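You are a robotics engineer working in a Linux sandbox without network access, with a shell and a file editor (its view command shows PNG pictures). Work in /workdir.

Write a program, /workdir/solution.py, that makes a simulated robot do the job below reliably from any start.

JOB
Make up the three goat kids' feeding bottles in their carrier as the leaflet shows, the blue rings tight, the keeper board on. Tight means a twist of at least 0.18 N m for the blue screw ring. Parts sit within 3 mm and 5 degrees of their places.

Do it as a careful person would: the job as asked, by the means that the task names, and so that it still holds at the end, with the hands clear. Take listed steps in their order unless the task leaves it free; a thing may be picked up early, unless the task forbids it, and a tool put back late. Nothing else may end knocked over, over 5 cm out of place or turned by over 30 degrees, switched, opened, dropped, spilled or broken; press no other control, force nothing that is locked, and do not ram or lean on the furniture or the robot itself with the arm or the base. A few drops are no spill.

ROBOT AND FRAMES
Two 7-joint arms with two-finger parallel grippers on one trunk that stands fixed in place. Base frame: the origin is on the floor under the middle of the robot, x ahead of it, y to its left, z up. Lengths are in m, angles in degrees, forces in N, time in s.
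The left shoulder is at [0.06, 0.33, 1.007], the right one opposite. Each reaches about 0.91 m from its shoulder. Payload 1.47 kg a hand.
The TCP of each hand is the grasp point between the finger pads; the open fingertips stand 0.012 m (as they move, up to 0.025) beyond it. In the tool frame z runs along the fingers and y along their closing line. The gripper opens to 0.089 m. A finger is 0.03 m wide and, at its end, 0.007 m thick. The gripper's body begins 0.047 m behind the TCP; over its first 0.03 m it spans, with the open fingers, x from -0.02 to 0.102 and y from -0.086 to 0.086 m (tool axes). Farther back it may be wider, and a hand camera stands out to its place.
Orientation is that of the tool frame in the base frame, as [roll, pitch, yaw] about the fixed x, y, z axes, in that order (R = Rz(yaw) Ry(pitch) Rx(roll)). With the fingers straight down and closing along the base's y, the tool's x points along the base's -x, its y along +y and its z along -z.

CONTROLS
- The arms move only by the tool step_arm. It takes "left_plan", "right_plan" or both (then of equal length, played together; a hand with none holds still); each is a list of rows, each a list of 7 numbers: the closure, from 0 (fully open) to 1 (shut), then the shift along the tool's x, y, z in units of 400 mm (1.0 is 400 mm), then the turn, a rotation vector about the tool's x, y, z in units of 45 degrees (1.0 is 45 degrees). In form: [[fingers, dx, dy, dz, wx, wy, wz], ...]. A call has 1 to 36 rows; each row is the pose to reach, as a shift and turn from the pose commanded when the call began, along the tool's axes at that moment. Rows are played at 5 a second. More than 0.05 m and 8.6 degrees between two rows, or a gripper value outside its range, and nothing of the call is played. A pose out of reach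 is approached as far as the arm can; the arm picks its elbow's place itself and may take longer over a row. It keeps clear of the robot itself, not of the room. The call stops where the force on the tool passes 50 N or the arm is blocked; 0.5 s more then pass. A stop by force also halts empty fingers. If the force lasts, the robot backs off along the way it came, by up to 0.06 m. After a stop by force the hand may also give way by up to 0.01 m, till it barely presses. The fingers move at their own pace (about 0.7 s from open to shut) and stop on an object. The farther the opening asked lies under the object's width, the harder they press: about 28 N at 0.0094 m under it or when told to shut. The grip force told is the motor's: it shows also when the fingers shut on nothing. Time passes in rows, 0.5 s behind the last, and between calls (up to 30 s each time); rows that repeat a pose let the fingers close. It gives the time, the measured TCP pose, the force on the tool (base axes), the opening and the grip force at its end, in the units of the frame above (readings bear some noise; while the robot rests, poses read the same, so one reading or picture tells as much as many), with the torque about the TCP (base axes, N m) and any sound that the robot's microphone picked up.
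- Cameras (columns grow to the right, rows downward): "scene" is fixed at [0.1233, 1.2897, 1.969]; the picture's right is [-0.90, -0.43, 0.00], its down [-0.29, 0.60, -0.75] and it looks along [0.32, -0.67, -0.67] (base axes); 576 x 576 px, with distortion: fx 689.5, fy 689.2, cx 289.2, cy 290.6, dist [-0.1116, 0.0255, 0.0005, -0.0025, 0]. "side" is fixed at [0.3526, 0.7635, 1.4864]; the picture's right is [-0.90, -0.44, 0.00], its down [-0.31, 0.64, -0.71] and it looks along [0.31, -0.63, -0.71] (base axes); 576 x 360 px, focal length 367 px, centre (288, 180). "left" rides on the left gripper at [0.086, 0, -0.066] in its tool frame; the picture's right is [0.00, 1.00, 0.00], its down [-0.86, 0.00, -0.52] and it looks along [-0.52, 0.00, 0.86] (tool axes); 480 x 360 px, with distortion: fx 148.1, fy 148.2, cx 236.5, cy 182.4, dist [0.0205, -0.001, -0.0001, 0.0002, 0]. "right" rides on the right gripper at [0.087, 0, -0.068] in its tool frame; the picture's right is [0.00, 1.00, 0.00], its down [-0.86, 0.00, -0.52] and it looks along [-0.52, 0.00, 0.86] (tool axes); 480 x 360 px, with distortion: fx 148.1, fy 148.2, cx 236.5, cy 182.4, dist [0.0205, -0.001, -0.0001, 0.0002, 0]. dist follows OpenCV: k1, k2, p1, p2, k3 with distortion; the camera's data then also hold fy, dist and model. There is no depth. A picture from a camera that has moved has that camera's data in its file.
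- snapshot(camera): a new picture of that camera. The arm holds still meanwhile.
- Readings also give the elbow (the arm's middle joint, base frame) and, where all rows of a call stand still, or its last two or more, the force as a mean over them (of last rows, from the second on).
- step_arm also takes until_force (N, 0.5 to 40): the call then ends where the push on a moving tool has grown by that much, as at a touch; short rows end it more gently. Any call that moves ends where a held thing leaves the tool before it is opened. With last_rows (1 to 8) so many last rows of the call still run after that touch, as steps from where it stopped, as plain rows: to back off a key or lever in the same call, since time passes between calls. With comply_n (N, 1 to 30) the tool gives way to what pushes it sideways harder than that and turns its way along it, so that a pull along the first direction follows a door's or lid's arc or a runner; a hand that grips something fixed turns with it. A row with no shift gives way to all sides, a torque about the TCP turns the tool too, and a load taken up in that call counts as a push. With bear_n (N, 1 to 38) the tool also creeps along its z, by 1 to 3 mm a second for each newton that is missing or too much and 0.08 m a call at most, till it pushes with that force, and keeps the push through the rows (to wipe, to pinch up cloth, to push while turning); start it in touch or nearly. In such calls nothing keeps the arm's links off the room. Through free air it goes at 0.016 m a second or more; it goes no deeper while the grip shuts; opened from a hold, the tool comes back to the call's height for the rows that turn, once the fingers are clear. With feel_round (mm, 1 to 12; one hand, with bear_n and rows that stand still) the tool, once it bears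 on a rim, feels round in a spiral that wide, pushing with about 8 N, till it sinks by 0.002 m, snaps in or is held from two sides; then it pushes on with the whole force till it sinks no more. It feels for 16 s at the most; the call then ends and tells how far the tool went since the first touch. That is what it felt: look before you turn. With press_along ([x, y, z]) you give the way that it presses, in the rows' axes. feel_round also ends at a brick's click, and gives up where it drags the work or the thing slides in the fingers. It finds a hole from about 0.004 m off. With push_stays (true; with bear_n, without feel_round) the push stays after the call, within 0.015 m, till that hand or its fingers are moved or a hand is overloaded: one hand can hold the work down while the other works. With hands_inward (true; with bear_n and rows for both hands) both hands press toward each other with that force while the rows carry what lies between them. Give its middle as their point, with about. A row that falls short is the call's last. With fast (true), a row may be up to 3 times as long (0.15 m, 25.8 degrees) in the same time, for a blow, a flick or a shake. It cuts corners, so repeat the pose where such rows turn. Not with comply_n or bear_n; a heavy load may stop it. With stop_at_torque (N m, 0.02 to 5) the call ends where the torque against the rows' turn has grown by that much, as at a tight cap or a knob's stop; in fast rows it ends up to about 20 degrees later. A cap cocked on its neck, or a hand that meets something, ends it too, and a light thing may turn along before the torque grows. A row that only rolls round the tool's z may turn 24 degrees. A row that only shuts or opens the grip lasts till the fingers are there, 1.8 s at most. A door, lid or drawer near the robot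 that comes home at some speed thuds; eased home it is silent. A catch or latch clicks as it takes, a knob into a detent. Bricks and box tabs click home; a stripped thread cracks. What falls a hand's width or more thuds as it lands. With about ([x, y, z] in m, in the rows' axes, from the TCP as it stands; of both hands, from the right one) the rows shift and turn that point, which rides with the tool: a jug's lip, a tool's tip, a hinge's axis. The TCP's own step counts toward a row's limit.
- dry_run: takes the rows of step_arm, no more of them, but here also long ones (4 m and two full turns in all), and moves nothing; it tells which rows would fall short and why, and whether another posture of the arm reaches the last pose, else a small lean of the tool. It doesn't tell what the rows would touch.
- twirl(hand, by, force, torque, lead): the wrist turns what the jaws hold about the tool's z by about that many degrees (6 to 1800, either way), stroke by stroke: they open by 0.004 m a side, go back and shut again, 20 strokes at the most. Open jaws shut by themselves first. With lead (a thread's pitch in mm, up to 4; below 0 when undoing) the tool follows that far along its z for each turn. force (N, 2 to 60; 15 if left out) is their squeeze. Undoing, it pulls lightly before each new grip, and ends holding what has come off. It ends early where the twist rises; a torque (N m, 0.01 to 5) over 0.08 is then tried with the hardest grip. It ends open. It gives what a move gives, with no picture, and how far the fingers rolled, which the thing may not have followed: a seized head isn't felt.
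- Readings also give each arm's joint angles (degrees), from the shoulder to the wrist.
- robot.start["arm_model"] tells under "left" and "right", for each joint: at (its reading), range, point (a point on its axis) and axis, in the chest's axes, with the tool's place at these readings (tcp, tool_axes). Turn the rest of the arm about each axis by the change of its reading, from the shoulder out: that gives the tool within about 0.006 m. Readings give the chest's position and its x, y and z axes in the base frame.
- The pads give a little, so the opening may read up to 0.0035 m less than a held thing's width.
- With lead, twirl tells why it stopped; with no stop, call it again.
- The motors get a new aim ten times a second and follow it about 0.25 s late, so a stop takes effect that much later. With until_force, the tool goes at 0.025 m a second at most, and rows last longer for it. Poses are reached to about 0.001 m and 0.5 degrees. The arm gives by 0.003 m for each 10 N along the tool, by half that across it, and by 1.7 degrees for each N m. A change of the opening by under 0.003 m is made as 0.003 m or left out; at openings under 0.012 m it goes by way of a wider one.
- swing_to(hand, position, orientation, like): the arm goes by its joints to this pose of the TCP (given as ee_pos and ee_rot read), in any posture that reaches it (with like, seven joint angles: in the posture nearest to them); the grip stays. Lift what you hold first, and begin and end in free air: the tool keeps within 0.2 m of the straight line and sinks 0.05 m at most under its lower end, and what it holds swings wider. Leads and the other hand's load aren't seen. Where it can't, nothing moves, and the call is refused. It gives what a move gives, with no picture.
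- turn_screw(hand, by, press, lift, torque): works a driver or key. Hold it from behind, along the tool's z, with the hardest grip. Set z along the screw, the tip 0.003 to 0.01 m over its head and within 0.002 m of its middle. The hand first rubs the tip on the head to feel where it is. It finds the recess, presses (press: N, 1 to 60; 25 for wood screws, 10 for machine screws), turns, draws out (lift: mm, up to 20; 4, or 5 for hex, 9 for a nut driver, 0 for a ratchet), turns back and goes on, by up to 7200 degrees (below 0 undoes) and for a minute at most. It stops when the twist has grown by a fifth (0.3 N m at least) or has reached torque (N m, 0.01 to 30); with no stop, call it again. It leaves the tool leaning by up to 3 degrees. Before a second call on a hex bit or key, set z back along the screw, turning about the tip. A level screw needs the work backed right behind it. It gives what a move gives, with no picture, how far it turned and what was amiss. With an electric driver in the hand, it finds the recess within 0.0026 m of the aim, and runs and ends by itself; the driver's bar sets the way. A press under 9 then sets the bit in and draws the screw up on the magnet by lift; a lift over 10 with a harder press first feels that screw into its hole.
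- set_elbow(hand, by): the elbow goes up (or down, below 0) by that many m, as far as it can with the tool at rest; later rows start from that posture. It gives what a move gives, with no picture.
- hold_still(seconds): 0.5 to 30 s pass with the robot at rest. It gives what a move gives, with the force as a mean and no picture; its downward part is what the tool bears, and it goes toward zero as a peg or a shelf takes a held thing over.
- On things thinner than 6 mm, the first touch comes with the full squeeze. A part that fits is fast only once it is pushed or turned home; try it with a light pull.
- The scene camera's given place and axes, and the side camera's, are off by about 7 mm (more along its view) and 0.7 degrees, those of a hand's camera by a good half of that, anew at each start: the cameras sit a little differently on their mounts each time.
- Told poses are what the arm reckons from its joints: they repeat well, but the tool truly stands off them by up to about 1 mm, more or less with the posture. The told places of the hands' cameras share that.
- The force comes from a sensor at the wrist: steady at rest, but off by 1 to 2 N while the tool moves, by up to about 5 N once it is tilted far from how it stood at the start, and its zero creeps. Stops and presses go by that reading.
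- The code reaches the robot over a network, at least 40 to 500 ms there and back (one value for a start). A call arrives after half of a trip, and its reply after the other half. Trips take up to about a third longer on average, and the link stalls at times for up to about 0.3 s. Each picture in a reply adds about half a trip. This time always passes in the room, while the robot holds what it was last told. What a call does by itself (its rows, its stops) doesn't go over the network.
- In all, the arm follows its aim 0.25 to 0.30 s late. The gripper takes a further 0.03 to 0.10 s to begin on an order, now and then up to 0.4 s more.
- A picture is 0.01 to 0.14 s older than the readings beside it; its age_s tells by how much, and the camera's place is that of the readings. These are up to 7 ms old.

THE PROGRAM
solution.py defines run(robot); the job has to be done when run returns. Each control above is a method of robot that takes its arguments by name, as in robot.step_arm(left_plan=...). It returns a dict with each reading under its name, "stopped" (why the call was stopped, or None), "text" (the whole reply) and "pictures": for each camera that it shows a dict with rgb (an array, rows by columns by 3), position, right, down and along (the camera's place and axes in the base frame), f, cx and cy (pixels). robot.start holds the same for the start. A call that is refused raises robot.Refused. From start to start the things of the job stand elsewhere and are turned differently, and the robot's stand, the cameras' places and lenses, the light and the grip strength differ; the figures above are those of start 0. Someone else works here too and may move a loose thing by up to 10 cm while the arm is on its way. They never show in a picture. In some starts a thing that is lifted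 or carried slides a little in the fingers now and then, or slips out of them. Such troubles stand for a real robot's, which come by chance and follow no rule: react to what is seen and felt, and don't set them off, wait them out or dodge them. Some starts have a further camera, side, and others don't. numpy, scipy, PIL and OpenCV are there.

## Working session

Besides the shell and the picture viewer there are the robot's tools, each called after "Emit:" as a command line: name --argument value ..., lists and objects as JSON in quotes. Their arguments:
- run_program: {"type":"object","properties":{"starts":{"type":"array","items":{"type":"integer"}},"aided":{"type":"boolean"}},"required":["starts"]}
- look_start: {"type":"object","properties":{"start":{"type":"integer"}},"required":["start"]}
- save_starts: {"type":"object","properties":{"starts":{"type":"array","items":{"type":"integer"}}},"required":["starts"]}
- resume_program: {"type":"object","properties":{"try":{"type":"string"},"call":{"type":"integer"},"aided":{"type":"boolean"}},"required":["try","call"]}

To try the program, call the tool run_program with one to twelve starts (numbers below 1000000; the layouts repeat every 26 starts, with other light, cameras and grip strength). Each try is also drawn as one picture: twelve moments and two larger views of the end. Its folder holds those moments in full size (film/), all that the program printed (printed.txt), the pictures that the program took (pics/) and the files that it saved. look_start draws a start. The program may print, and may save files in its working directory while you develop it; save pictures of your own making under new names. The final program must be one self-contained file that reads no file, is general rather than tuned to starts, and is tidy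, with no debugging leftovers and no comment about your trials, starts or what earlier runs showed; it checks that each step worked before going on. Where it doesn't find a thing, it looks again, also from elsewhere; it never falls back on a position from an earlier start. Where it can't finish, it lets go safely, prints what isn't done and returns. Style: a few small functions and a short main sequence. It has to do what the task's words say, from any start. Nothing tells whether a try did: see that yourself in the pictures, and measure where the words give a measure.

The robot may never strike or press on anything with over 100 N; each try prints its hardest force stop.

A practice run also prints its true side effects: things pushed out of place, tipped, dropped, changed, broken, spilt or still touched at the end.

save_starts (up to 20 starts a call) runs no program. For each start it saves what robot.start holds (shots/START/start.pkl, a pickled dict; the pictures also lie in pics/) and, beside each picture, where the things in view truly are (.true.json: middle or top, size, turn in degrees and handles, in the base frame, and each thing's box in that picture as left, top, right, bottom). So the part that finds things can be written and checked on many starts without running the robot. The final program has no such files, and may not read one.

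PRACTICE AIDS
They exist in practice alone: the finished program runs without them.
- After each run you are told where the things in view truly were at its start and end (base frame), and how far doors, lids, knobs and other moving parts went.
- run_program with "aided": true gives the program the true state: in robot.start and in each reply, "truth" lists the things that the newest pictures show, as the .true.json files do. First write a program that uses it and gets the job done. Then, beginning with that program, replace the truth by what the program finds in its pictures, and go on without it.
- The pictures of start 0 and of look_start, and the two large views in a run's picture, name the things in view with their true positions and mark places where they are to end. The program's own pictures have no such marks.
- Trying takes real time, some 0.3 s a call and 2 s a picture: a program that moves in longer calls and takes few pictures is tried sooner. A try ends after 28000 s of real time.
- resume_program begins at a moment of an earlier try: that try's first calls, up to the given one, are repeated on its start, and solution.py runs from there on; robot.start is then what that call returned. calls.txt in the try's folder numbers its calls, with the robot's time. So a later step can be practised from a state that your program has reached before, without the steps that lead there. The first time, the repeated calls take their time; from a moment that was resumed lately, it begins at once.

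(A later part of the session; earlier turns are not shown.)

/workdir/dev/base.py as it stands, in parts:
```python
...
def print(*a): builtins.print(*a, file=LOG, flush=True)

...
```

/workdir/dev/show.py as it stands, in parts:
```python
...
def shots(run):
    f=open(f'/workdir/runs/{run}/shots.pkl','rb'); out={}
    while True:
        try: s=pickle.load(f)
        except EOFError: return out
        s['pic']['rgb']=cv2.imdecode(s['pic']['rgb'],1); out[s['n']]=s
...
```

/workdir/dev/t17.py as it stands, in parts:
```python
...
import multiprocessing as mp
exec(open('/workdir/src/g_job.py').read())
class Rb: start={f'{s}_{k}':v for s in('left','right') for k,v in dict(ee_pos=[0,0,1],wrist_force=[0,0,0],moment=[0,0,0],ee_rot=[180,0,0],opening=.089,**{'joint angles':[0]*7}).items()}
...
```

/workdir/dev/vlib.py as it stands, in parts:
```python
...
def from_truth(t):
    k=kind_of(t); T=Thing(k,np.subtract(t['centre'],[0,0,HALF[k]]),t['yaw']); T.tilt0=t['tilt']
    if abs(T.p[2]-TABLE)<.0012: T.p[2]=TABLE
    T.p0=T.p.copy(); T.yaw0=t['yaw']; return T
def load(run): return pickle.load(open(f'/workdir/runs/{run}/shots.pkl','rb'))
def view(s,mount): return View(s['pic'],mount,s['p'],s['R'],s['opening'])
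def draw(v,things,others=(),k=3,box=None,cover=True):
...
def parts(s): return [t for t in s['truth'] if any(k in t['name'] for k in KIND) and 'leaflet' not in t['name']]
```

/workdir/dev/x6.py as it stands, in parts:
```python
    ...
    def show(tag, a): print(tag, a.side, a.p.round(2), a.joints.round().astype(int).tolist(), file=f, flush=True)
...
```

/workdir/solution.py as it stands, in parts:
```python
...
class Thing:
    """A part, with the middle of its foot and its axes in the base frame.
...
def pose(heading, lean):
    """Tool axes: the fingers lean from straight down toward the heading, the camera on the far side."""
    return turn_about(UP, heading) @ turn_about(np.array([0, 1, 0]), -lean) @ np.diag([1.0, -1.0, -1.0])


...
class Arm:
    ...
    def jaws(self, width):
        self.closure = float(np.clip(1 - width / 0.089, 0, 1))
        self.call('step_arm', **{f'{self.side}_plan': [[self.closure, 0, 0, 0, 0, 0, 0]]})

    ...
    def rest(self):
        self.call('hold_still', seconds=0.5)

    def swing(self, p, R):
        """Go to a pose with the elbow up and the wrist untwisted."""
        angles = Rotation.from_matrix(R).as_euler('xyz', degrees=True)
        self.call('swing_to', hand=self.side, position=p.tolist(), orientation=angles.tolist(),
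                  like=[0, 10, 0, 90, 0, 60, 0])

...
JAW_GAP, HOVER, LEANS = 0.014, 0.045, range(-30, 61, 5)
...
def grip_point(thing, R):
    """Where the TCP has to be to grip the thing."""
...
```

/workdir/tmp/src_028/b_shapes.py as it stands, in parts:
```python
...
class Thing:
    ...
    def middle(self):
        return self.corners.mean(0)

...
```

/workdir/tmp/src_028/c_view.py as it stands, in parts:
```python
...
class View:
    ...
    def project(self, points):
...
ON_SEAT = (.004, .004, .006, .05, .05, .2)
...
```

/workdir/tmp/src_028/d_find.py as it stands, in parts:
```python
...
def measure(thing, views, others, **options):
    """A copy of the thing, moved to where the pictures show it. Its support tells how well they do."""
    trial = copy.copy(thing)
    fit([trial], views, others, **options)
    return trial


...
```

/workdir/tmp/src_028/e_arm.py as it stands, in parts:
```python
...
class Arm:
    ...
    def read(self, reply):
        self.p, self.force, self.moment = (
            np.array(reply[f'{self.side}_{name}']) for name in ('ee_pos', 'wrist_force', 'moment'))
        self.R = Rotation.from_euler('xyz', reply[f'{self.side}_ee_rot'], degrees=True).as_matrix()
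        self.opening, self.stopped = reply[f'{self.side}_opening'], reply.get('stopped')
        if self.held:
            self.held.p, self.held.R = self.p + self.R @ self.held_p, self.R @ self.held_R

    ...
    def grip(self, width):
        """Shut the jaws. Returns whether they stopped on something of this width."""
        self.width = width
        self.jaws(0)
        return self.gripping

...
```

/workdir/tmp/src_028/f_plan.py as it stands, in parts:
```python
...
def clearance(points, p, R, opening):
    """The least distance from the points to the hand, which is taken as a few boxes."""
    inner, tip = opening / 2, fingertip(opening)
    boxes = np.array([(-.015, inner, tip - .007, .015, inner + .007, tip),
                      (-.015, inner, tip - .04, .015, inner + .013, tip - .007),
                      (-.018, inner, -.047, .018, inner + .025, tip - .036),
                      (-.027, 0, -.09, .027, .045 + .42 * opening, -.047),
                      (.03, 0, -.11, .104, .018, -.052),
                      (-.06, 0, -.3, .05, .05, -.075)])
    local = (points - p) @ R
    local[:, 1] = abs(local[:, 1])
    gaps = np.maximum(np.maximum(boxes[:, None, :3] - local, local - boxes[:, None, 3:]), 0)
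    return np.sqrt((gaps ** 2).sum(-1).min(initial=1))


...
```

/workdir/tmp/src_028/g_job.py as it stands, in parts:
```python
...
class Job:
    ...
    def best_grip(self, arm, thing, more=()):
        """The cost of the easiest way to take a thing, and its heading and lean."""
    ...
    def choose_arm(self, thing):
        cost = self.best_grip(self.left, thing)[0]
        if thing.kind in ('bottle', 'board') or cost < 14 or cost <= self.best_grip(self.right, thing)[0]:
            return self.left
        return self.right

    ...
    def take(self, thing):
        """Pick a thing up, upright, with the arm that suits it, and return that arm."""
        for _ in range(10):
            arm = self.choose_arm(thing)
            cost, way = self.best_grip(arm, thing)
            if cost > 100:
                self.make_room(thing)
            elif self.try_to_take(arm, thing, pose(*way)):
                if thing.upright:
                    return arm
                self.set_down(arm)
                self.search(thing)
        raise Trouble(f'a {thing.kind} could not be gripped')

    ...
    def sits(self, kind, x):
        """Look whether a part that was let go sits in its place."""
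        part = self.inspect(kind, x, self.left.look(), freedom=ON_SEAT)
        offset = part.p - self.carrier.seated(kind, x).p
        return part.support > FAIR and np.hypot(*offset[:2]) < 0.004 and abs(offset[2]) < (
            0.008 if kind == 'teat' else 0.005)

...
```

```bash
cd /workdir && grep -n "take" runs/028_start54/log.txt | tail -55 | head -12; grep -n -B3 -A3 "board" runs/028_start54/log.txt | head -30; sed -n '455,475p' runs/028_start54/calls.txt | cut -c1-200
```

```text
53: 381.7 take #51 left True ring [ 0.772 -0.039  0.759] h3 l30 open 0.0432 q[32,64,-3,55,-23,37,50]
70: 512.2 take #54 right True ring [ 0.809 -0.111  0.76 ] h16 l20 open 0.0437 q[0,67,32,54,-38,47,15]
73: 546.9 take #57 left True ring [ 0.72  -0.08   0.759] h-32 l20 open 0.0437 q[13,67,37,56,-44,48,18]
88: 668.6 take #60 right True ring [ 0.746 -0.251  0.76 ] h7 l15 open 0.0437 q[-18,50,32,85,-37,40,21]
91: 704.4 take #63 left True ring [ 0.72  -0.081  0.759] h-32 l20 open 0.0432 q[12,68,39,56,-46,48,18]
110: 828.0 take #65 left False board [0.609 0.267 0.74 ] h-94 l15 open 0.0725 q[-42,46,59,108,-31,48,-65]
112: 832.3 take #66 left False board [0.611 0.278 0.74 ] h-94 l15 open 0.0725 q[-49,46,59,106,-30,51,-73]
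113: 838.6 take #67 left False board [0.61  0.277 0.74 ] h-94 l15 open 0.0725 q[-50,44,60,106,-28,53,-75]
114: 844.1 take #68 left False board [0.61  0.277 0.74 ] h-94 l15 open 0.0725 q[-50,44,60,105,-27,53,-76]
115: 849.7 take #69 left False board [0.61  0.278 0.74 ] h-94 l15 open 0.0725 q[-50,43,59,106,-27,52,-76]
116: 856.8 take #70 left False board [0.611 0.278 0.74 ] h-94 l15 open 0.0725 q[-49,43,58,106,-26,52,-76]
117: 862.2 take #71 left False board [0.61  0.277 0.74 ] h-94 l15 open 0.0725 q[-49,42,58,106,-25,52,-76]
106- 820.1     twist 0.270 h23 f [-0.3  0.   0. ] z 0.8967 open 0.0432
107- 820.1   screwed twist 0.30
108- 822.6 DONE #64 ring call 467
109: 828.0   MOVED #65 target [0.609 0.267] by [9.0 70.6] board e[-1.8 -9.7 -0.0] tilt0/0 y-0.1 s0.99/1925
110: 828.0 take #65 left False board [0.609 0.267 0.74 ] h-94 l15 open 0.0725 q[-42,46,59,108,-31,48,-65]
111: 832.3   MOVED #66 target [0.611 0.278] by [1.4 10.2] board e[-0.4 0.5 -0.0] tilt0/0 y-0.1 s0.99/1925
112: 832.3 take #66 left False board [0.611 0.278 0.74 ] h-94 l15 open 0.0725 q[-49,46,59,106,-30,51,-73]
113: 838.6 take #67 left False board [0.61  0.277 0.74 ] h-94 l15 open 0.0725 q[-50,44,60,106,-28,53,-75]
114: 844.1 take #68 left False board [0.61  0.277 0.74 ] h-94 l15 open 0.0725 q[-50,44,60,105,-27,53,-76]
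115: 849.7 take #69 left False board [0.61  0.278 0.74 ] h-94 l15 open 0.0725 q[-50,43,59,106,-27,52,-76]
116: 856.8 take #70 left False board [0.611 0.278 0.74 ] h-94 l15 open 0.0725 q[-49,43,58,106,-26,52,-76]
117: 862.2 take #71 left False board [0.61  0.277 0.74 ] h-94 l15 open 0.0725 q[-49,42,58,106,-25,52,-76]
118: 867.8 take #72 left False board [0.611 0.278 0.74 ] h-94 l15 open 0.0725 q[-49,42,57,106,-25,52,-77]
119: 873.3 take #73 left False board [0.611 0.277 0.74 ] h-94 l15 open 0.0725 q[-48,41,57,106,-24,51,-77]
120: 878.8 take #74 left False board [0.61  0.278 0.74 ] h-94 l15 open 0.0725 q[-48,41,56,106,-23,51,-78]
121: 878.8 TROUBLE in fetch a board could not be gripped call 511
122: 884.3 take #75 left False board [0.61  0.278 0.74 ] h-94 l15 open 0.0725 q[-48,40,56,106,-23,52,-78]
123: 889.9 take #76 left False board [0.611 0.278 0.74 ] h-94 l15 open 0.0725 q[-47,40,55,106,-22,51,-79]
124: 895.4 take #77 left False board [0.61  0.278 0.74 ] h-94 l15 open 0.0725 q[-47,40,55,106,-21,51,-79]
125: 900.9 take #78 left False board [0.61  0.278 0.74 ] h-94 l15 open 0.0725 q[-46,39,54,106,-21,51,-80]
126: 906.5 take #79 left False board [0.61  0.277 0.74 ] h-94 l15 open 0.0725 q[-46,39,54,107,-21,50,-80]
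127: 912.2 take #80 left False board [0.61  0.277 0.74 ] h-94 l15 open 0.0725 q[-46,39,54,106,-20,50,-80]
128: 917.7 take #81 left False board [0.61  0.277 0.74 ] h-94 l15 open 0.0725 q[-45,39,53,106,-20,51,-80]
129: 923.3 take #82 left False board [0.61  0.277 0.74 ] h-94 l15 open 0.0725 q[-45,38,53,106,-19,51,-81]
130: 928.8 take #83 left False board [0.61  0.277 0.74 ] h-94 l15 open 0.0725 q[-45,38,52,107,-19,50,-81]
131: 934.4 take #84 left False board [0.61  0.277 0.74 ] h-94 l15 open 0.0725 q[-44,38,52,106,-18,50,-81]
132: 934.4 TROUBLE in fetch a board could not be gripped call 561
133: 939.9 take #85 left False board [0.611 0.277 0.74 ] h-94 l15 open 0.0725 q[-44,38,51,106,-17,50,-82]
134: 945.3 take #86 left False board [0.611 0.278 0.74 ] h-94 l15 open 0.0725 q[-44,37,51,106,-17,50,-82]
135: 950.8 take #87 left False board [0.61  0.278 0.74 ] h-94 l15 open 0.0725 q[-44,37,50,107,-17,50,-82]
455 808.9 s hold_still
456 809.9 s step_arm
457 811.2 s hold_still
458 812.1 s step_arm
459 813.4 s hold_still
460 814.4 s step_arm
461 815.6 s hold_still
462 816.6 s step_arm
463 817.8 s hold_still
464 818.8 s step_arm
465 820.1 s hold_still
466 821.2 s step_arm
467 822.6 s step_arm
468 828.0 s step_arm
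469 828.3 s snapshot
470 832.3 s step_arm
471 832.5 s snapshot
472 834.1 s step_arm
473 834.4 s snapshot
474 835.8 s step_arm
475 837.2 s step_arm
```

```bash
cd /workdir && for s in 56 57 58 59 60 61 62 64; do W=130 dev/brief 028_start$s 2>/dev/null | head -14; done
```

```text
== runs/028_start56 13 done; passes 3; twists 0.29 0.35 0.43   998.9 END cpu 49
 316.5   MOVED #38 target [ 0.8   -0.152] by [94.1 -10.4] teat e[-0.6 0.7 0.0] tilt0/0
 316.5 take #38 left False teat [ 0.8   -0.152  0.74 ] h-36 l25 open 0.0253
 432.3   sits teat False [0.9 -1.1 -1.1] tilt 0.3 s0.58 ([0.707, 0.258, 0.899], 0)
 432.3 TROUBLE in fit_part a teat did not stay in its place call 214
== runs/028_start57 13 done; passes 3; twists 0.37 0.31 0.29   774.9 END cpu 50
 326.3   MOVED #45 target [ 0.73  -0.134] by [50.5 6.5] teat e[-1.7 -0.6 0.0] tilt0/0
 326.3 take #45 left False teat [ 0.73  -0.134  0.74 ] h-37 l20 open 0.0256
== runs/028_start58 13 done; passes 2; twists 0.28 0.30 0.34   783.4 END cpu 53
 599.0    SLIP? #57 ring e[2.4 -1.3 -1.0] tilt1/0 open 0.0435
== runs/028_start59 13 done; passes 2; twists 0.28 0.29 0.34   852.0 END cpu 49
 204.5   MOVED #27 target [ 0.606 -0.082] by [33.7 -40.8] valve e[0.7 0.9 0.4] tilt0/0
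 204.5 take #27 left False valve [ 0.606 -0.082  0.74 ] h-36 l15 open 0.0277
== runs/028_start60 13 done; passes 2; twists 0.29 0.27 0.40   806.1 END cpu 47
== runs/028_start61 13 done; passes 2; twists 0.36 0.33 0.30   789.4 END cpu 48
 240.9   sits valve False [-0.2 -0.8 -0.4] tilt 0.0 s0.60 ([0.719, 0.263, 0.876], 0)
 240.9 TROUBLE in fit_part a valve did not stay in its place call 134
 349.8    SLIP? #52 ring e[1.8 -2.8 3.1] tilt2/0 open 0.0433
 664.2   lower ring short 21.5 lat [0.6 -0.4] stop True call 404 REJ
== runs/028_start62 13 done; passes 2; twists 0.31 0.28 0.34   830.3 END cpu 56
 226.6    TEXT 122 fit_part/put_on/aim heard: thud
 226.6    TEXT 122 fit_part/put_on/aim stopped in row 6 (left hand): the held thing left the tool; the commanded pose is now the 
 226.6    DROP left [0.6192, -0.0091, 0.9475] 0.0 valve {'name': 'yellow flow valve', 'centre': [0.62, -0.088, 0.751], 'size': [0.
 226.6 TROUBLE in aim the left arm stopped: stopped in row 6 (left hand): the held thing left the tool; the commanded pose is now 
 261.7   SEARCHED valve e[0.5 0.0 0.4] tilt0/0
 364.7    SLIP? #55 teat e[1.1 -0.1 3.3] tilt1/0 open 0.0092
== runs/028_start64 13 done; passes 3; twists 0.30 0.31 0.34   966.3 END cpu 53
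 311.6    SLIP? #45 teat e[-0.6 -0.7 -2.6] tilt1/0 open 0.0096
```

```bash
cd /workdir && ls runs/028_start54 runs/028_start54/film | head -40; sed -n '474,482p' runs/028_start54/calls.txt; cat dev/show.py | head -40; ls dev
```

```text
runs/028_start54:
calls.txt
film
film.png
log.txt
pics
printed.txt
shots.pkl
solution.py

runs/028_start54/film:
00_0s.png
01_41s.png
02_98s.png
03_146s.png
04_204s.png
05_283s.png
06_355s.png
07_490s.png
08_673s.png
09_828s.png
10_967s.png
11_1106s.png
474 835.8 s step_arm
475 837.2 s step_arm
476 838.6 s step_arm
477 839.8 s step_arm
478 840.1 s snapshot
479 841.5 s step_arm
480 842.7 s step_arm
481 844.1 s step_arm
482 845.3 s step_arm
import sys; sys.path.insert(0,'/workdir/dev')
from vlib import *
def shots(run):
    f=open(f'/workdir/runs/{run}/shots.pkl','rb'); out={}
    while True:
        try: s=pickle.load(f)
        except EOFError: return out
        s['pic']['rgb']=cv2.imdecode(s['pic']['rgb'],1); out[s['n']]=s
def things_of(s):
    ts=[]
    for k,p,R,h in s['things']:
        t=Thing(k,p); t.R=R; t.held=h; ts.append(t)
    return ts
if __name__=='__main__':
    run=sys.argv[1]; S=shots(run); ims=[]
    crop='c' in sys.argv[2]; ov='o' in sys.argv[2]
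    for n in map(int,sys.argv[3:]):
        s=S[n]; v=view(s,s['mount']); ts=things_of(s)
        print(n,s['tag'],s['cam'],s['p'].round(4),s['opening'],'clock',s['clock'])
        im=draw(v,[t for t in ts if t.kind!='leaflet'] if ov else [],k=4 if crop else 2,box=(160,110,160,190) if crop else None,cover=False)
        im=np.ascontiguousarray(im); cv2.putText(im,str(n),(5,25),0,.8,(255,255,0),2); ims.append(im)
    cols=3 if crop else 2
    while len(ims)%cols and len(ims)>cols: ims.append(np.zeros_like(ims[0]))
    im=np.vstack([np.hstack(ims[i:i+cols]) for i in range(0,len(ims),cols)])
    cv2.imwrite('/workdir/tmp/show.png',im[...,::-1])
acc.py
base.py
brief
drops.py
e1.py
e2.py
e3.py
e3lib.py
e4.py
e4lib.py
e5.py
e6.py
harness.py
lg
mk
mont.py
moves.py
prof.py
shape.py
show.py
t1.py
t10.py
t11.py
t12.py
t13.py
t14.py
t15.py
t16.py
t17.py
t18.py
t19.py
t2.py
t3.py
t4.py
t5.py
t6.py
t7.py
t8.py
t9.py
vlib.py
x1.py
x2.py
x3.py
x4.py
x5.py
x6.py
```

```bash
cd /workdir && cat dev/x6.py; python3 dev/show.py 028_start54 o 67 68
```

```text
def run(robot):
    job = Job(robot); f = open('log.txt', 'w')
    def show(tag, a): print(tag, a.side, a.p.round(2), a.joints.round().astype(int).tolist(), file=f, flush=True)
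    Arm.look = lambda a: show('  look', a)
    for hx, hy, hz in ((.5, .42, 1.0), (.58, .42, 1.0)):
        Job.home = lambda s, arm: (np.array([hx, hy * arm.sign, hz]), pose(0, 25))
        Job.headroom = lambda s, arm: 0.925
        for arm in job.arms: arm.swing(*job.home(arm)); show('swung', arm)
        for k in range(2):
            for arm in job.arms[::-1]:
                job.tour(arm); job.travel(arm, *job.home(arm)); show('home', arm)
        job.travel(job.right, np.array([.68, -.25, .93]), pose(8, 15)); show('far', job.right); job.travel(job.right, *job.home(job.right)); show('home', job.right)
67 fit_part/fetch/try_to_take left [0.6108 0.2792 0.8104] 0.0725 clock 834.1
68 fit_part/fetch/try_to_take left [0.6113 0.2778 0.811 ] 0.0725 clock 839.8
```

View /workdir/runs/028_start54/film/10_967s.png

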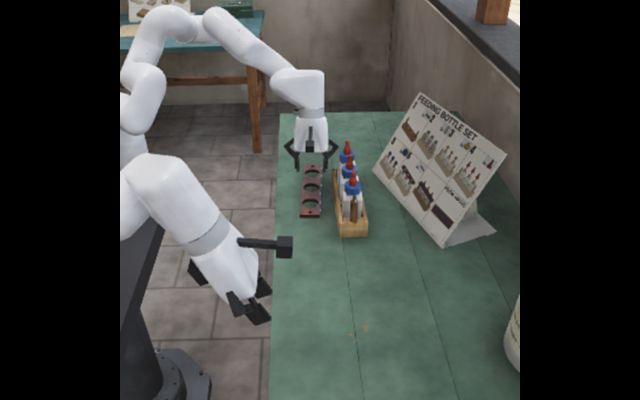

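```bash
cd /workdir && cat > dev/x7.py <<'EOF'

def run(robot):
    f = open('log.txt', 'w')
    a = Arm(robot, 'left'); a.closure = 1 - (.059 + JAW_GAP) / .089
    print(robot.start['text'][:900], file=f)
    b = Thing('board', (.6105, .2775, .74), -94); R = a.R; p = grip_point(b, R)
    print('target', p, 'now', a.p, file=f)
    rows = [[a.closure, *a.R.T @ (p - a.p) / .4, 0, 0, 0]]
    r = robot.step_arm(left_plan=rows, until_force=6)
    print(r['text'], file=f, flush=True)
    robot.snapshot(camera='left'); s = robot.snapshot(camera='scene')
    for t in s.get('truth', []): print(t['name'], t['centre'], t.get('yaw'), t['size'], file=f)
    f.flush()
EOF
cat src/*.py dev/x7.py > solution.py
```

```text
(no output)
```

Emit:
resume_program --try "028_start54" --call 474 --aided true

```text
start 54: the program ran to its end; ended at 838 s after 3 calls; force stops 0; side effects: pw bottle is still touched; picture: runs/029_start54/film.png
truly, at the start (base frame, m): wooden bottle carrier middle [0.717, 0.18, 0.807], turned -90.0 degrees; square feeding bottle middle [0.625, 0.412, 0.799], turned -93.0 degrees; yellow flow valve middle [0.573, -0.028, 0.751], turned -105.0 degrees; red rubber teat middle [0.647, -0.029, 0.764], turned -117.0 degrees; square feeding bottle middle [0.606, 0.53, 0.799], turned -59.0 degrees; yellow flow valve middle [0.558, -0.113, 0.751], turned -87.0 degrees; red rubber teat middle [0.735, -0.141, 0.764], turned -120.0 degrees; square feeding bottle middle [0.74, 0.467, 0.799], turned -81.0 degrees; yellow flow valve middle [0.668, -0.096, 0.751], turned -92.0 degrees; red rubber teat middle [0.649, -0.231, 0.764], turned -76.0 degrees; dark keeper board middle [0.6, 0.196, 0.746], turned -94.0 degrees; blue screw ring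 middle [0.771, -0.039, 0.751], turned 25.0 degrees; blue screw ring middle [0.808, -0.112, 0.751], turned -25.0 degrees; blue screw ring middle [0.745, -0.251, 0.751], turned -7.0 degrees
truly, at the end (base frame, m): wooden bottle carrier middle [0.716, 0.18, 0.807], turned -90.0 degrees; square feeding bottle middle [0.716, 0.264, 0.814], turned -92.0 degrees; yellow flow valve middle [0.717, 0.18, 0.876], turned -83.0 degrees; red rubber teat middle [0.717, 0.096, 0.899], turned -108.0 degrees; square feeding bottle middle [0.717, 0.096, 0.814], turned -92.0 degrees; yellow flow valve middle [0.717, 0.096, 0.876], turned -67.0 degrees; red rubber teat middle [0.716, 0.264, 0.899], turned -96.0 degrees; square feeding bottle middle [0.716, 0.18, 0.814], turned -92.0 degrees; yellow flow valve middle [0.717, 0.264, 0.877], turned -65.0 degrees; red rubber teat middle [0.716, 0.18, 0.899], turned -46.0 degrees; dark keeper board middle [0.611, 0.277, 0.746], turned -94.0 degrees; blue screw ring middle [0.717, 0.096, 0.87], turned -31.0 degrees; blue screw ring middle [0.716, 0.18, 0.87], turned -38.0 degrees; blue screw ring middle [0.716, 0.264, 0.87], turned 3.0 degrees; bottle leaflet middle [0.974, 0.211, 0.873], turned -72.0 degrees
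```

```bash
cd /workdir && cat runs/029_start54/log.txt | cut -c1-330 | head -50; ls runs/029_start54/film runs/029_start54/pics
```

```text
clock: 835.8
left_ee_pos: [0.6102, 0.2768, 0.7904]
left_ee_rot: [-179.9, -15.0, -93.9]
left_wrist_force: [-0.1, 0.1, 0.3]
left_moment: [-0.01, -0.03, 0.0]
left_opening: 0.0725
left_grip_force: 0.1
left_joint angles: [-48.3, 47.8, 56.6, 106.6, -31.8, 48.5, -73.4]
left_elbow: [0.2501, 0.4772, 1.182]
right_ee_pos: [0.4999, -0.4203, 1.0002]
right_ee_rot: [180.0, -24.9, 0.1]
right_wrist_force: [0.1, 0.2, -0.3]
right_moment: [0.0, -0.01, 0.01]
right_opening: 0.0504
right_grip_force: 0.1
right_joint angles: [-44.2, -23.8, 28.8, 140.2, 28.2, 39.6, -33.8]
right_elbow: [0.0231, -0.2593, 1.2939]
left joints allow a turn about the tool's z of: [120.0, -290.0]
chest position: [0.0001, -0.0, 1.007]
chest axes: [[1.0, 0.0, 0.0], [0.0, 1.0, 0.0], [0.0, 0.0, 1.0]]
target [0.61049234 0.27792537 0.76562442] now [0.6102 0.2768 0.7904]
clock: 837.2
left_ee_pos: [0.6106, 0.277, 0.788]
left_ee_rot: [-179.5, -15.0, -94.0]
left_wrist_force: [-1.7, 0.1, 0.7]
left_moment: [-0.02, -0.22, 0.01]
left_opening: 0.0725
left_grip_force: 0.2
left_joint angles: [-48.2, 47.9, 56.2, 106.9, -32.1, 47.7, -73.5]
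left_elbow: [0.2501, 0.4772, 1.182]
right_ee_pos: [0.4999, -0.4203, 1.0002]
right_ee_rot: [180.0, -24.9, 0.1]
right_wrist_force: [0.3, 0.4, -0.1]
right_moment: [-0.02, 0.03, 0.0]
right_opening: 0.0504
right_grip_force: 0.0
right_joint angles: [-44.2, -23.8, 28.8, 140.2, 28.2, 39.6, -33.7]
right_elbow: [0.0231, -0.2593, 1.2939]
left joints allow a turn about the tool's z of: [120.0, -290.0]
chest position: [-0.0, -0.0, 1.007]
chest axes: [[1.0, 0.0, 0.0001], [0.0, 1.0, 0.0], [-0.0001, 0.0, 1.0]]
stopped in row 1 (left hand): the force on the tool changed by as much as was asked; the commanded pose now lies on the row's line, as far along as the tool got
wooden bottle carrier [0.716, 0.18, 0.807] -90.0 [0.284, 0.078, 0.135]
square feeding bottle [0.716, 0.264, 0.814] -92.0 [0.052, 0.052, 0.118]
yellow flow valve [0.717, 0.18, 0.876] -83.0 [0.035, 0.035, 0.023]
red rubber teat [0.717, 0.096, 0.899] -108.0 [0.035, 0.035, 0.048]
square feeding bottle [0.717, 0.096, 0.814] -92.0 [0.052, 0.052, 0.118]
yellow flow valve [0.717, 0.096, 0.876] -67.0 [0.035, 0.035, 0.023]
red rubber teat [0.716, 0.264, 0.899] -96.0 [0.035, 0.035, 0.048]
square feeding bottle [0.716, 0.18, 0.814] -92.0 [0.052, 0.052, 0.118]
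runs/029_start54/film:
00_0s.png
01_41s.png
02_78s.png
03_124s.png
04_164s.png
05_227s.png
06_283s.png
07_394s.png
08_490s.png
09_673s.png
10_786s.png
11_838s.png

runs/029_start54/pics:
527_left.json
527_left.png
528_scene.json
528_scene.png
```

View /workdir/runs/029_start54/film.png

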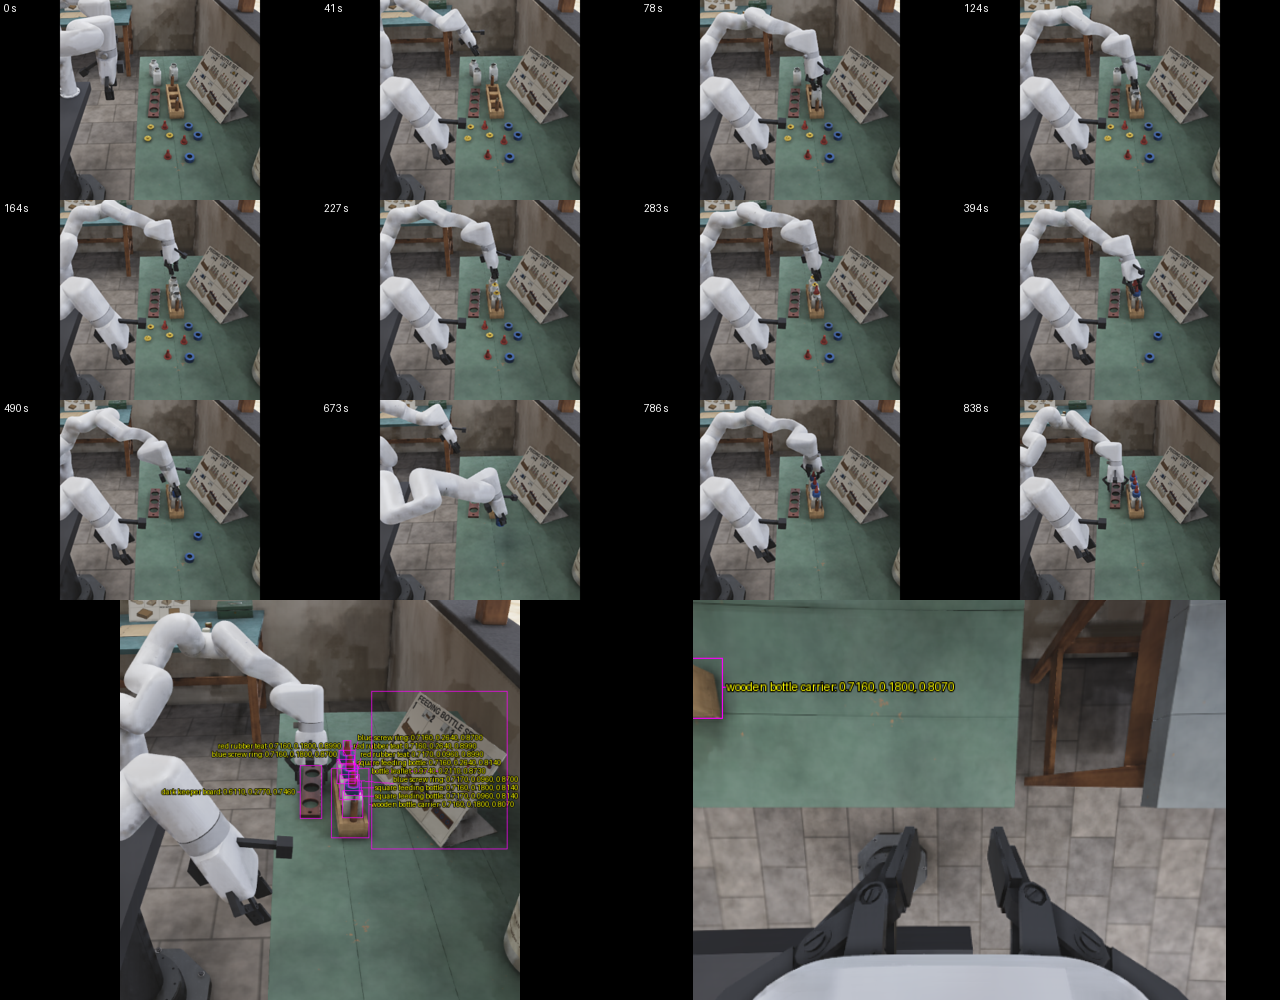

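```bash
cd /workdir && cat > dev/x8.py <<'EOF'

import pickle
def run(robot):
    a = Arm(robot, 'left'); out = []
    a.swing(np.array([.5, .47, 1.12]), pose(-64, -25))
    for w in (.089, .0725, .058, .049, .028, .014):
        a.jaws(w); a.rest()
        out.append((a.p, a.R, a.opening, robot.snapshot(camera='side')['pictures']['side']))
    pickle.dump(out, open('grip.pkl', 'wb'))
EOF
cat src/*.py dev/x8.py > solution.py
```

```text
(no output)
```

Emit:
run_program --starts '[0]' --aided true

```text
start 0: the program ran to its end; ended at 17 s after 19 calls; force stops 0; side effects: none; picture: runs/030_start0/film.png
truly, at the start (base frame, m): wooden bottle carrier middle [0.729, 0.137, 0.807], turned -87.0 degrees; square feeding bottle middle [0.555, 0.38, 0.799], turned -103.0 degrees; yellow flow valve middle [0.568, -0.014, 0.751], turned -116.0 degrees; red rubber teat middle [0.714, -0.063, 0.764], turned -65.0 degrees; square feeding bottle middle [0.565, 0.515, 0.799], turned -71.0 degrees; yellow flow valve middle [0.605, -0.1, 0.751], turned -87.0 degrees; red rubber teat middle [0.728, -0.139, 0.764], turned -98.0 degrees; square feeding bottle middle [0.718, 0.391, 0.799], turned -105.0 degrees; yellow flow valve middle [0.619, -0.166, 0.751], turned -71.0 degrees; red rubber teat middle [0.695, -0.215, 0.764], turned -81.0 degrees; dark keeper board middle [0.592, 0.185, 0.746], turned -101.0 degrees; blue screw ring middle [0.844, -0.05, 0.751], turned 24.0 degrees; blue screw ring middle [0.776, -0.054, 0.751], turned -4.0 degrees; blue screw ring middle [0.795, -0.155, 0.751], turned -22.0 degrees
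truly, at the end (base frame, m): wooden bottle carrier middle [0.729, 0.137, 0.807], turned -87.0 degrees; square feeding bottle middle [0.555, 0.38, 0.799], turned -103.0 degrees; yellow flow valve middle [0.568, -0.014, 0.751], turned -116.0 degrees; red rubber teat middle [0.714, -0.063, 0.764], turned -65.0 degrees; square feeding bottle middle [0.565, 0.515, 0.799], turned -71.0 degrees; yellow flow valve middle [0.605, -0.1, 0.751], turned -87.0 degrees; red rubber teat middle [0.728, -0.139, 0.764], turned -98.0 degrees; square feeding bottle middle [0.718, 0.391, 0.799], turned -105.0 degrees; yellow flow valve middle [0.619, -0.166, 0.751], turned -71.0 degrees; red rubber teat middle [0.695, -0.215, 0.764], turned -81.0 degrees; dark keeper board middle [0.592, 0.185, 0.746], turned -101.0 degrees; blue screw ring middle [0.844, -0.05, 0.751], turned 24.0 degrees; blue screw ring middle [0.776, -0.054, 0.751], turned -4.0 degrees; blue screw ring middle [0.795, -0.155, 0.751], turned -22.0 degrees
```

```bash
cd /workdir && cat > dev/t20.py <<'EOF'
import pickle, numpy as np, cv2
out = pickle.load(open('/workdir/runs/030_start0/grip.pkl','rb')); ims=[]
for p,R,o,pic in out:
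    ys=np.arange(-.11,.11,.0005); zs=np.arange(-.16,.04,.0005)
    Y,Z=np.meshgrid(ys,zs); P=p+Y[...,None]*R[:,1]+Z[...,None]*R[:,2]
    d=(P-pic['position'])@np.array([pic['right'],pic['down'],pic['along']]).T
    u=pic['cx']+pic['f']*d[...,0]/d[...,2]; v=pic['cy']+pic['f']*d[...,1]/d[...,2]
    im=cv2.remap(pic['rgb'],u.astype('f4'),v.astype('f4'),cv2.INTER_CUBIC)
    im=np.ascontiguousarray((255*(im/255.)**.6).astype('u1'))
    for y in np.arange(-.1,.101,.02): cv2.line(im,(int((y+.11)/.0005),0),(int((y+.11)/.0005),400),(255,255,0) if abs(y)>.001 else (255,0,0),1)
    for z in np.arange(-.14,.03,.02): cv2.line(im,(0,int((z+.16)/.0005)),(440,int((z+.16)/.0005)),(0,255,255) if abs(z)>.001 else (255,0,0),1)
    cv2.putText(im,'%.4f'%o,(5,20),0,.7,(255,255,255),2); ims.append(im)
print(R[:,0], pic['along'], np.linalg.norm(p-pic['position']))
cv2.imwrite('/workdir/tmp/show.png',np.vstack([np.hstack(ims[:3]),np.hstack(ims[3:])])[...,::-1])
EOF
python3 dev/t20.py
```

```text
[ 0.39445333 -0.81596591 -0.42261826] [ 0.3109 -0.6344 -0.7077] 0.49204004918299066
```

View /workdir/tmp/show.png

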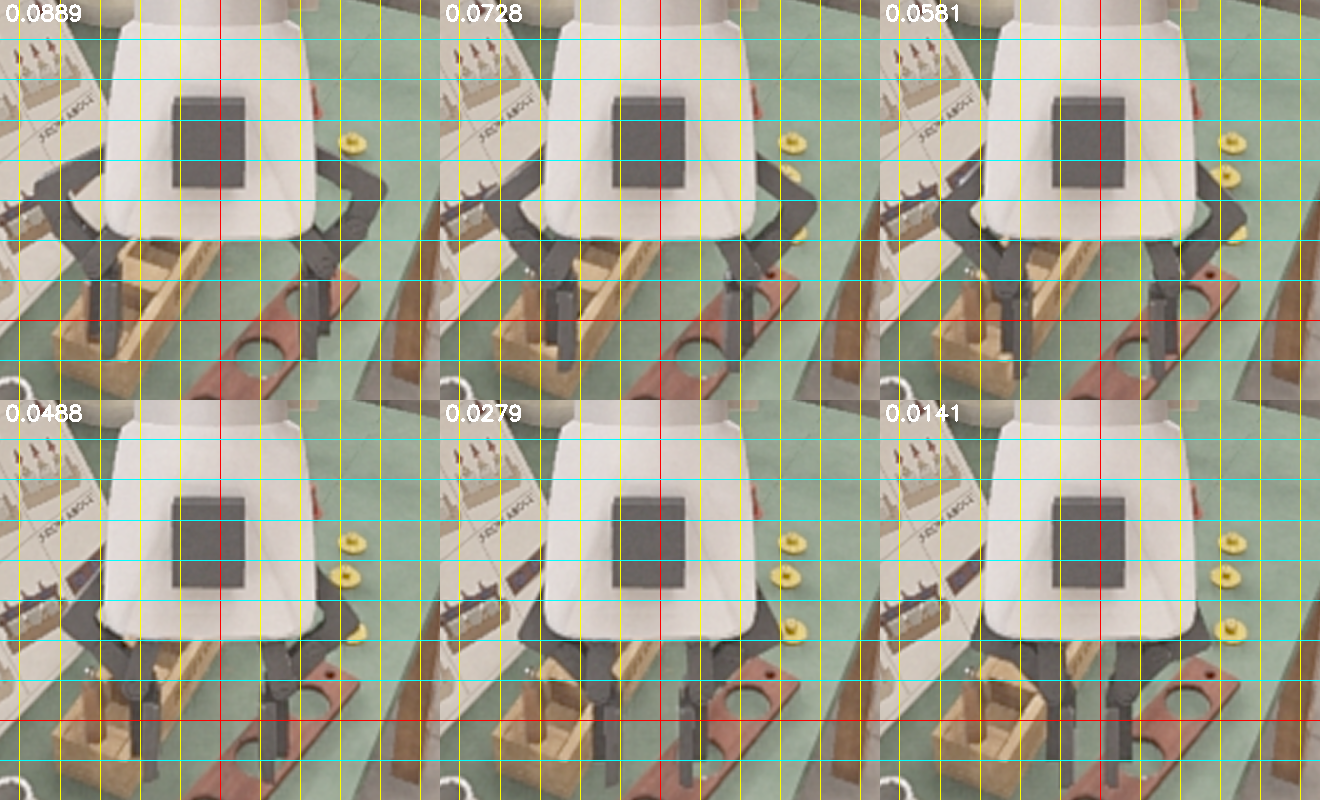

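```bash
cd /workdir && python3 - <<'EOF'
import re
s=open('src/f_plan.py').read()
s=s.replace("""                      (-.027, 0, -.09, .027, .045 + .42 * opening, -.047),
""","""                      (-.015, 0, -.09, .015, .054 + .38 * opening, -.032 - .3 * opening),
                      (-.027, 0, -.09, .027, .052, -.047),
""")
open('src/f_plan.py','w').write(s)
s=open('src/g_job.py').read()
s=s.replace("""        for _ in range(10):
            arm = self.choose_arm(thing)
            cost, way = self.best_grip(arm, thing)
            if cost > 100:""","""        for go in range(10):
            arm = self.choose_arm(thing)
            cost, way = self.best_grip(arm, thing)
            if cost > 100 or go == 6:""")
open('src/g_job.py','w').write(s)
EOF
cat dev/t17.py; cat dev/t11.py; grep -h "sits" runs/028*/log.txt | awk '{print $3, $10}' | sort | awk '{a[$1]=a[$1]" "$2} END{for(k in a) print k, a[k]}'; grep -B1 -A2 "sits.*False" runs/028*/log.txt | grep -E "take|aim|DONE" | cut -c1-80
```

```text
# how often can a part that was moved by up to 10 cm not be gripped?
import sys; sys.path.insert(0,'/workdir/dev')
from vlib import *
import multiprocessing as mp
exec(open('/workdir/src/g_job.py').read())
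class Rb: start={f'{s}_{k}':v for s in('left','right') for k,v in dict(ee_pos=[0,0,1],wrist_force=[0,0,0],moment=[0,0,0],ee_rot=[180,0,0],opening=.089,**{'joint angles':[0]*7}).items()}
L=pickle.load(open('/workdir/tmp/layouts.pkl','rb'))
def job_of(n,stage):
    tr=L[n]; j=Job(Rb()); j.loose=[from_truth(t) for t in tr if any(k in t['name'] for k in KIND) and 'leaflet' not in t['name']]
    j.loose+=[Thing('leaflet',[*t['centre'][:2],TABLE],t['yaw']) for t in tr if 'leaflet' in t['name']][:1]
    order=['bottle','valve','teat','ring','board']; done=order[:order.index(stage)]
    j.loose=[t for t in j.loose if t.kind not in done]; j.carrier.load=[s for s in STEPS if s[0] in done]; return j
def wide(j,arm,t):
    pts=obstacles(j.others(t),t.p)
    return min((awkwardness(arm,t,h,l,pts),(round(h),l)) for h in arm.bearing(t.p)+np.arange(-100,101,10) for l in range(-20,61,10))
def one(n):
    rng=np.random.default_rng(n); out=[]
    for kind in ('bottle','valve','teat','ring'):
        for rep in range(6):
            j=job_of(n,kind); t=j.of_kind(kind)[rep%3]
            if kind=='bottle' and rep>2: j.carrier.load=STEPS[:2]; j.loose=[u for u in j.loose if u.kind!='bottle' or u is t]
            tree=cKDTree(np.vstack([u.at(SURFACES[u.kind]) for u in j.others(t)]))
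            p0=t.p.copy()
            while True:
                a=rng.uniform(0,6.28); t.p=p0+rng.uniform(.04,.1)*np.array([np.cos(a),np.sin(a),0])
                if t.p[0]>.53 and tree.query(t.at(SURFACES[kind]))[0].min()>.008: break
            arms=[j.left] if kind=='bottle' else j.arms
            c=min(j.best_grip(a,t)[0] for a in arms)
            out.append((n,kind,t.p[:2].round(3),c,min(wide(j,a,t) for a in arms) if c>100 else None))
    return out
if __name__=='__main__':
    print(sum(any('leaflet' in t['name'] for t in tr) for tr in L.values()),'with leaflet')
    with mp.Pool(2) as p: R=[r for o in p.map(one,sorted(L)) for r in o]
    for kind in ('bottle','valve','teat','ring'):
        rs=[r for r in R if r[1]==kind]; print(kind,len(rs),'blocked',sum(r[3]>100 for r in rs),'still',sum(r[3]>100 and r[4][0]>100 for r in rs))
    for r in R:
        if r[3]>100: print(r[0],r[1],r[2],'%.0f'%r[3],'%.0f'%r[4][0],r[4][1],end=' | ')
# montage of the worst supports of a kind in close looks
import sys; sys.path.insert(0,'/workdir/dev')
from show import *
kind,tag=sys.argv[1:3]; out=[]
for run in sorted(r.split('/')[-1] for a in sys.argv[3:] for r in glob.glob('/workdir/runs/'+a+'*')):
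    for n,s in shots(run).items():
        if not s['tag'].endswith(tag): continue
        ts=things_of(s); us=[from_truth(u) for u in parts(s) if u['tilt']<3]
        if not us: continue
        u=min((t for t in us if t.kind!='carrier'),key=lambda t:np.linalg.norm(t.p-s['p']+[0,0,.03]))
        if u.kind!=kind: continue
        v=view(s,s['mount']); rest=[o for o in us if o is not u]
        m=measure(u,[v],rest)
        c=v.project(m.middle[None])[0].astype(int)
        if m.seen>20: out.append((m.support,run,n,draw(v,[m],rest,k=6,box=(c[0]-32,c[1]-32,64,64),cover=False)))
out.sort(key=lambda o:o[0]); print(len(out),np.percentile([o[0] for o in out],[0,5,25,50]).round(2))
sel=out[:4]+out[4::len(out)//4][:4]; print([(round(o[0],2),o[1],o[2]) for o in sel])
ims=[cv2.resize(o[3],(384,384)) for o in sel]
cv2.imwrite('/workdir/tmp/show_%s.png'%kind,np.vstack([np.hstack(ims[:4]),np.hstack(ims[4:8])])[...,::-1])
board  s0.95 s0.96 s0.96 s0.97 s0.97 s0.97 s0.97 s0.98 s0.98 s0.98
teat  s0.47 s0.58 s0.67 s0.73 s0.75 s0.79 s0.84 s0.84 s0.85 s0.86 s0.87 s0.89 s0.91 s0.92 s0.92 s0.94 s0.95 s0.95 s0.95 s0.95 s0.95 s0.96 s0.97 s0.97 s0.97 s0.97 s0.98 s0.98 s0.99 s0.99 s0.99 s0.99 s0.99 s0.99 s0.99
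valve  s0.60 s0.65 s0.80 s0.80 s0.85 s0.85 s0.85 s0.90 s0.95 s0.95 s0.99 s1.00 s1.00 s1.00 s1.00 s1.00 s1.00 s1.00 s1.00 s1.00 s1.00 s1.00 s1.00 s1.00 s1.00 s1.00 s1.00 s1.00 s1.00 s1.00 s1.00 s1.00 s1.00 s1.00
bottle  s0.98 s0.99 s0.99 s0.99 s0.99 s0.99 s0.99 s1.00 s1.00 s1.00 s1.00 s1.00 s1.00 s1.00 s1.00 s1.00 s1.00 s1.00 s1.00 s1.00 s1.00 s1.00 s1.00 s1.00 s1.00 s1.00 s1.00 s1.00 s1.00 s1.00 s1.00 s1.00 s1.00
runs/028_start54/log.txt- 353.4 take #47 left True teat [0.719 0.265 0.895] h-6 
runs/028_start56/log.txt- 443.4 take #51 left True teat [0.707 0.258 0.895] h-7 
runs/028_start61/log.txt- 249.6 take #35 left True valve [0.718 0.265 0.885] h-1
```

```bash
cd /workdir && cat > dev/t21.py <<'EOF'
# the pictures in which sits() judged, worst supports first
import sys; sys.path.insert(0,'/workdir/dev')
from show import *
out=[]
for run in sorted(r.split('/')[-1] for a in sys.argv[1:] for r in glob.glob('/workdir/runs/'+a+'*')):
    for n,s in shots(run).items():
        if not s['tag'].endswith('sits'): continue
        us=[from_truth(u) for u in parts(s) if u['tilt']<3]
        near=[t for t in us if t.kind in('valve','teat','bottle') and np.linalg.norm((t.p-s['p'])[:2])<.03]
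        if not near: continue
        u=max(near,key=lambda t:t.p[2])
        if u.kind=='bottle': continue
        v=view(s,s['mount']); rest=[o for o in us if o is not u]
        m=measure(u,[v],rest,freedom=ON_SEAT)
        c=v.project(m.middle[None])[0].astype(int)
        out.append((m.support,m.seen,run,n,np.hstack([cv2.resize(draw(v,k,rest,k=5,box=(c[0]-32,c[1]-32,64,64),cover=False),(320,320)) for k in ([],[m])])))
out.sort(key=lambda o:o[0]); print([(round(o[0],2),o[1],o[2],o[3]) for o in out[:10]]); print(np.percentile([o[1] for o in out],[0,10,50,100]))
ims=[o[4] for o in out[:6]]
cv2.imwrite('/workdir/tmp/show.png',np.vstack([np.hstack(ims[k:k+2]) for k in (0,2,4)])[...,::-1])
EOF
python3 dev/t21.py 028
```

```text
[(np.float64(0.54), 12, '028_start56', 49), (np.float64(0.6), 12, '028_start61', 33), (np.float64(0.64), 15, '028_start54', 41), (np.float64(0.65), 13, '028_start52', 25), (np.float64(0.68), 14, '028_start53', 42), (np.float64(0.75), 16, '028_start62', 56), (np.float64(0.76), 21, '028_start58', 44), (np.float64(0.79), 26, '028_start57', 49), (np.float64(0.8), 16, '028_start64', 29), (np.float64(0.85), 17, '028_start53', 30)]
[12. 17. 25. 46.]
```

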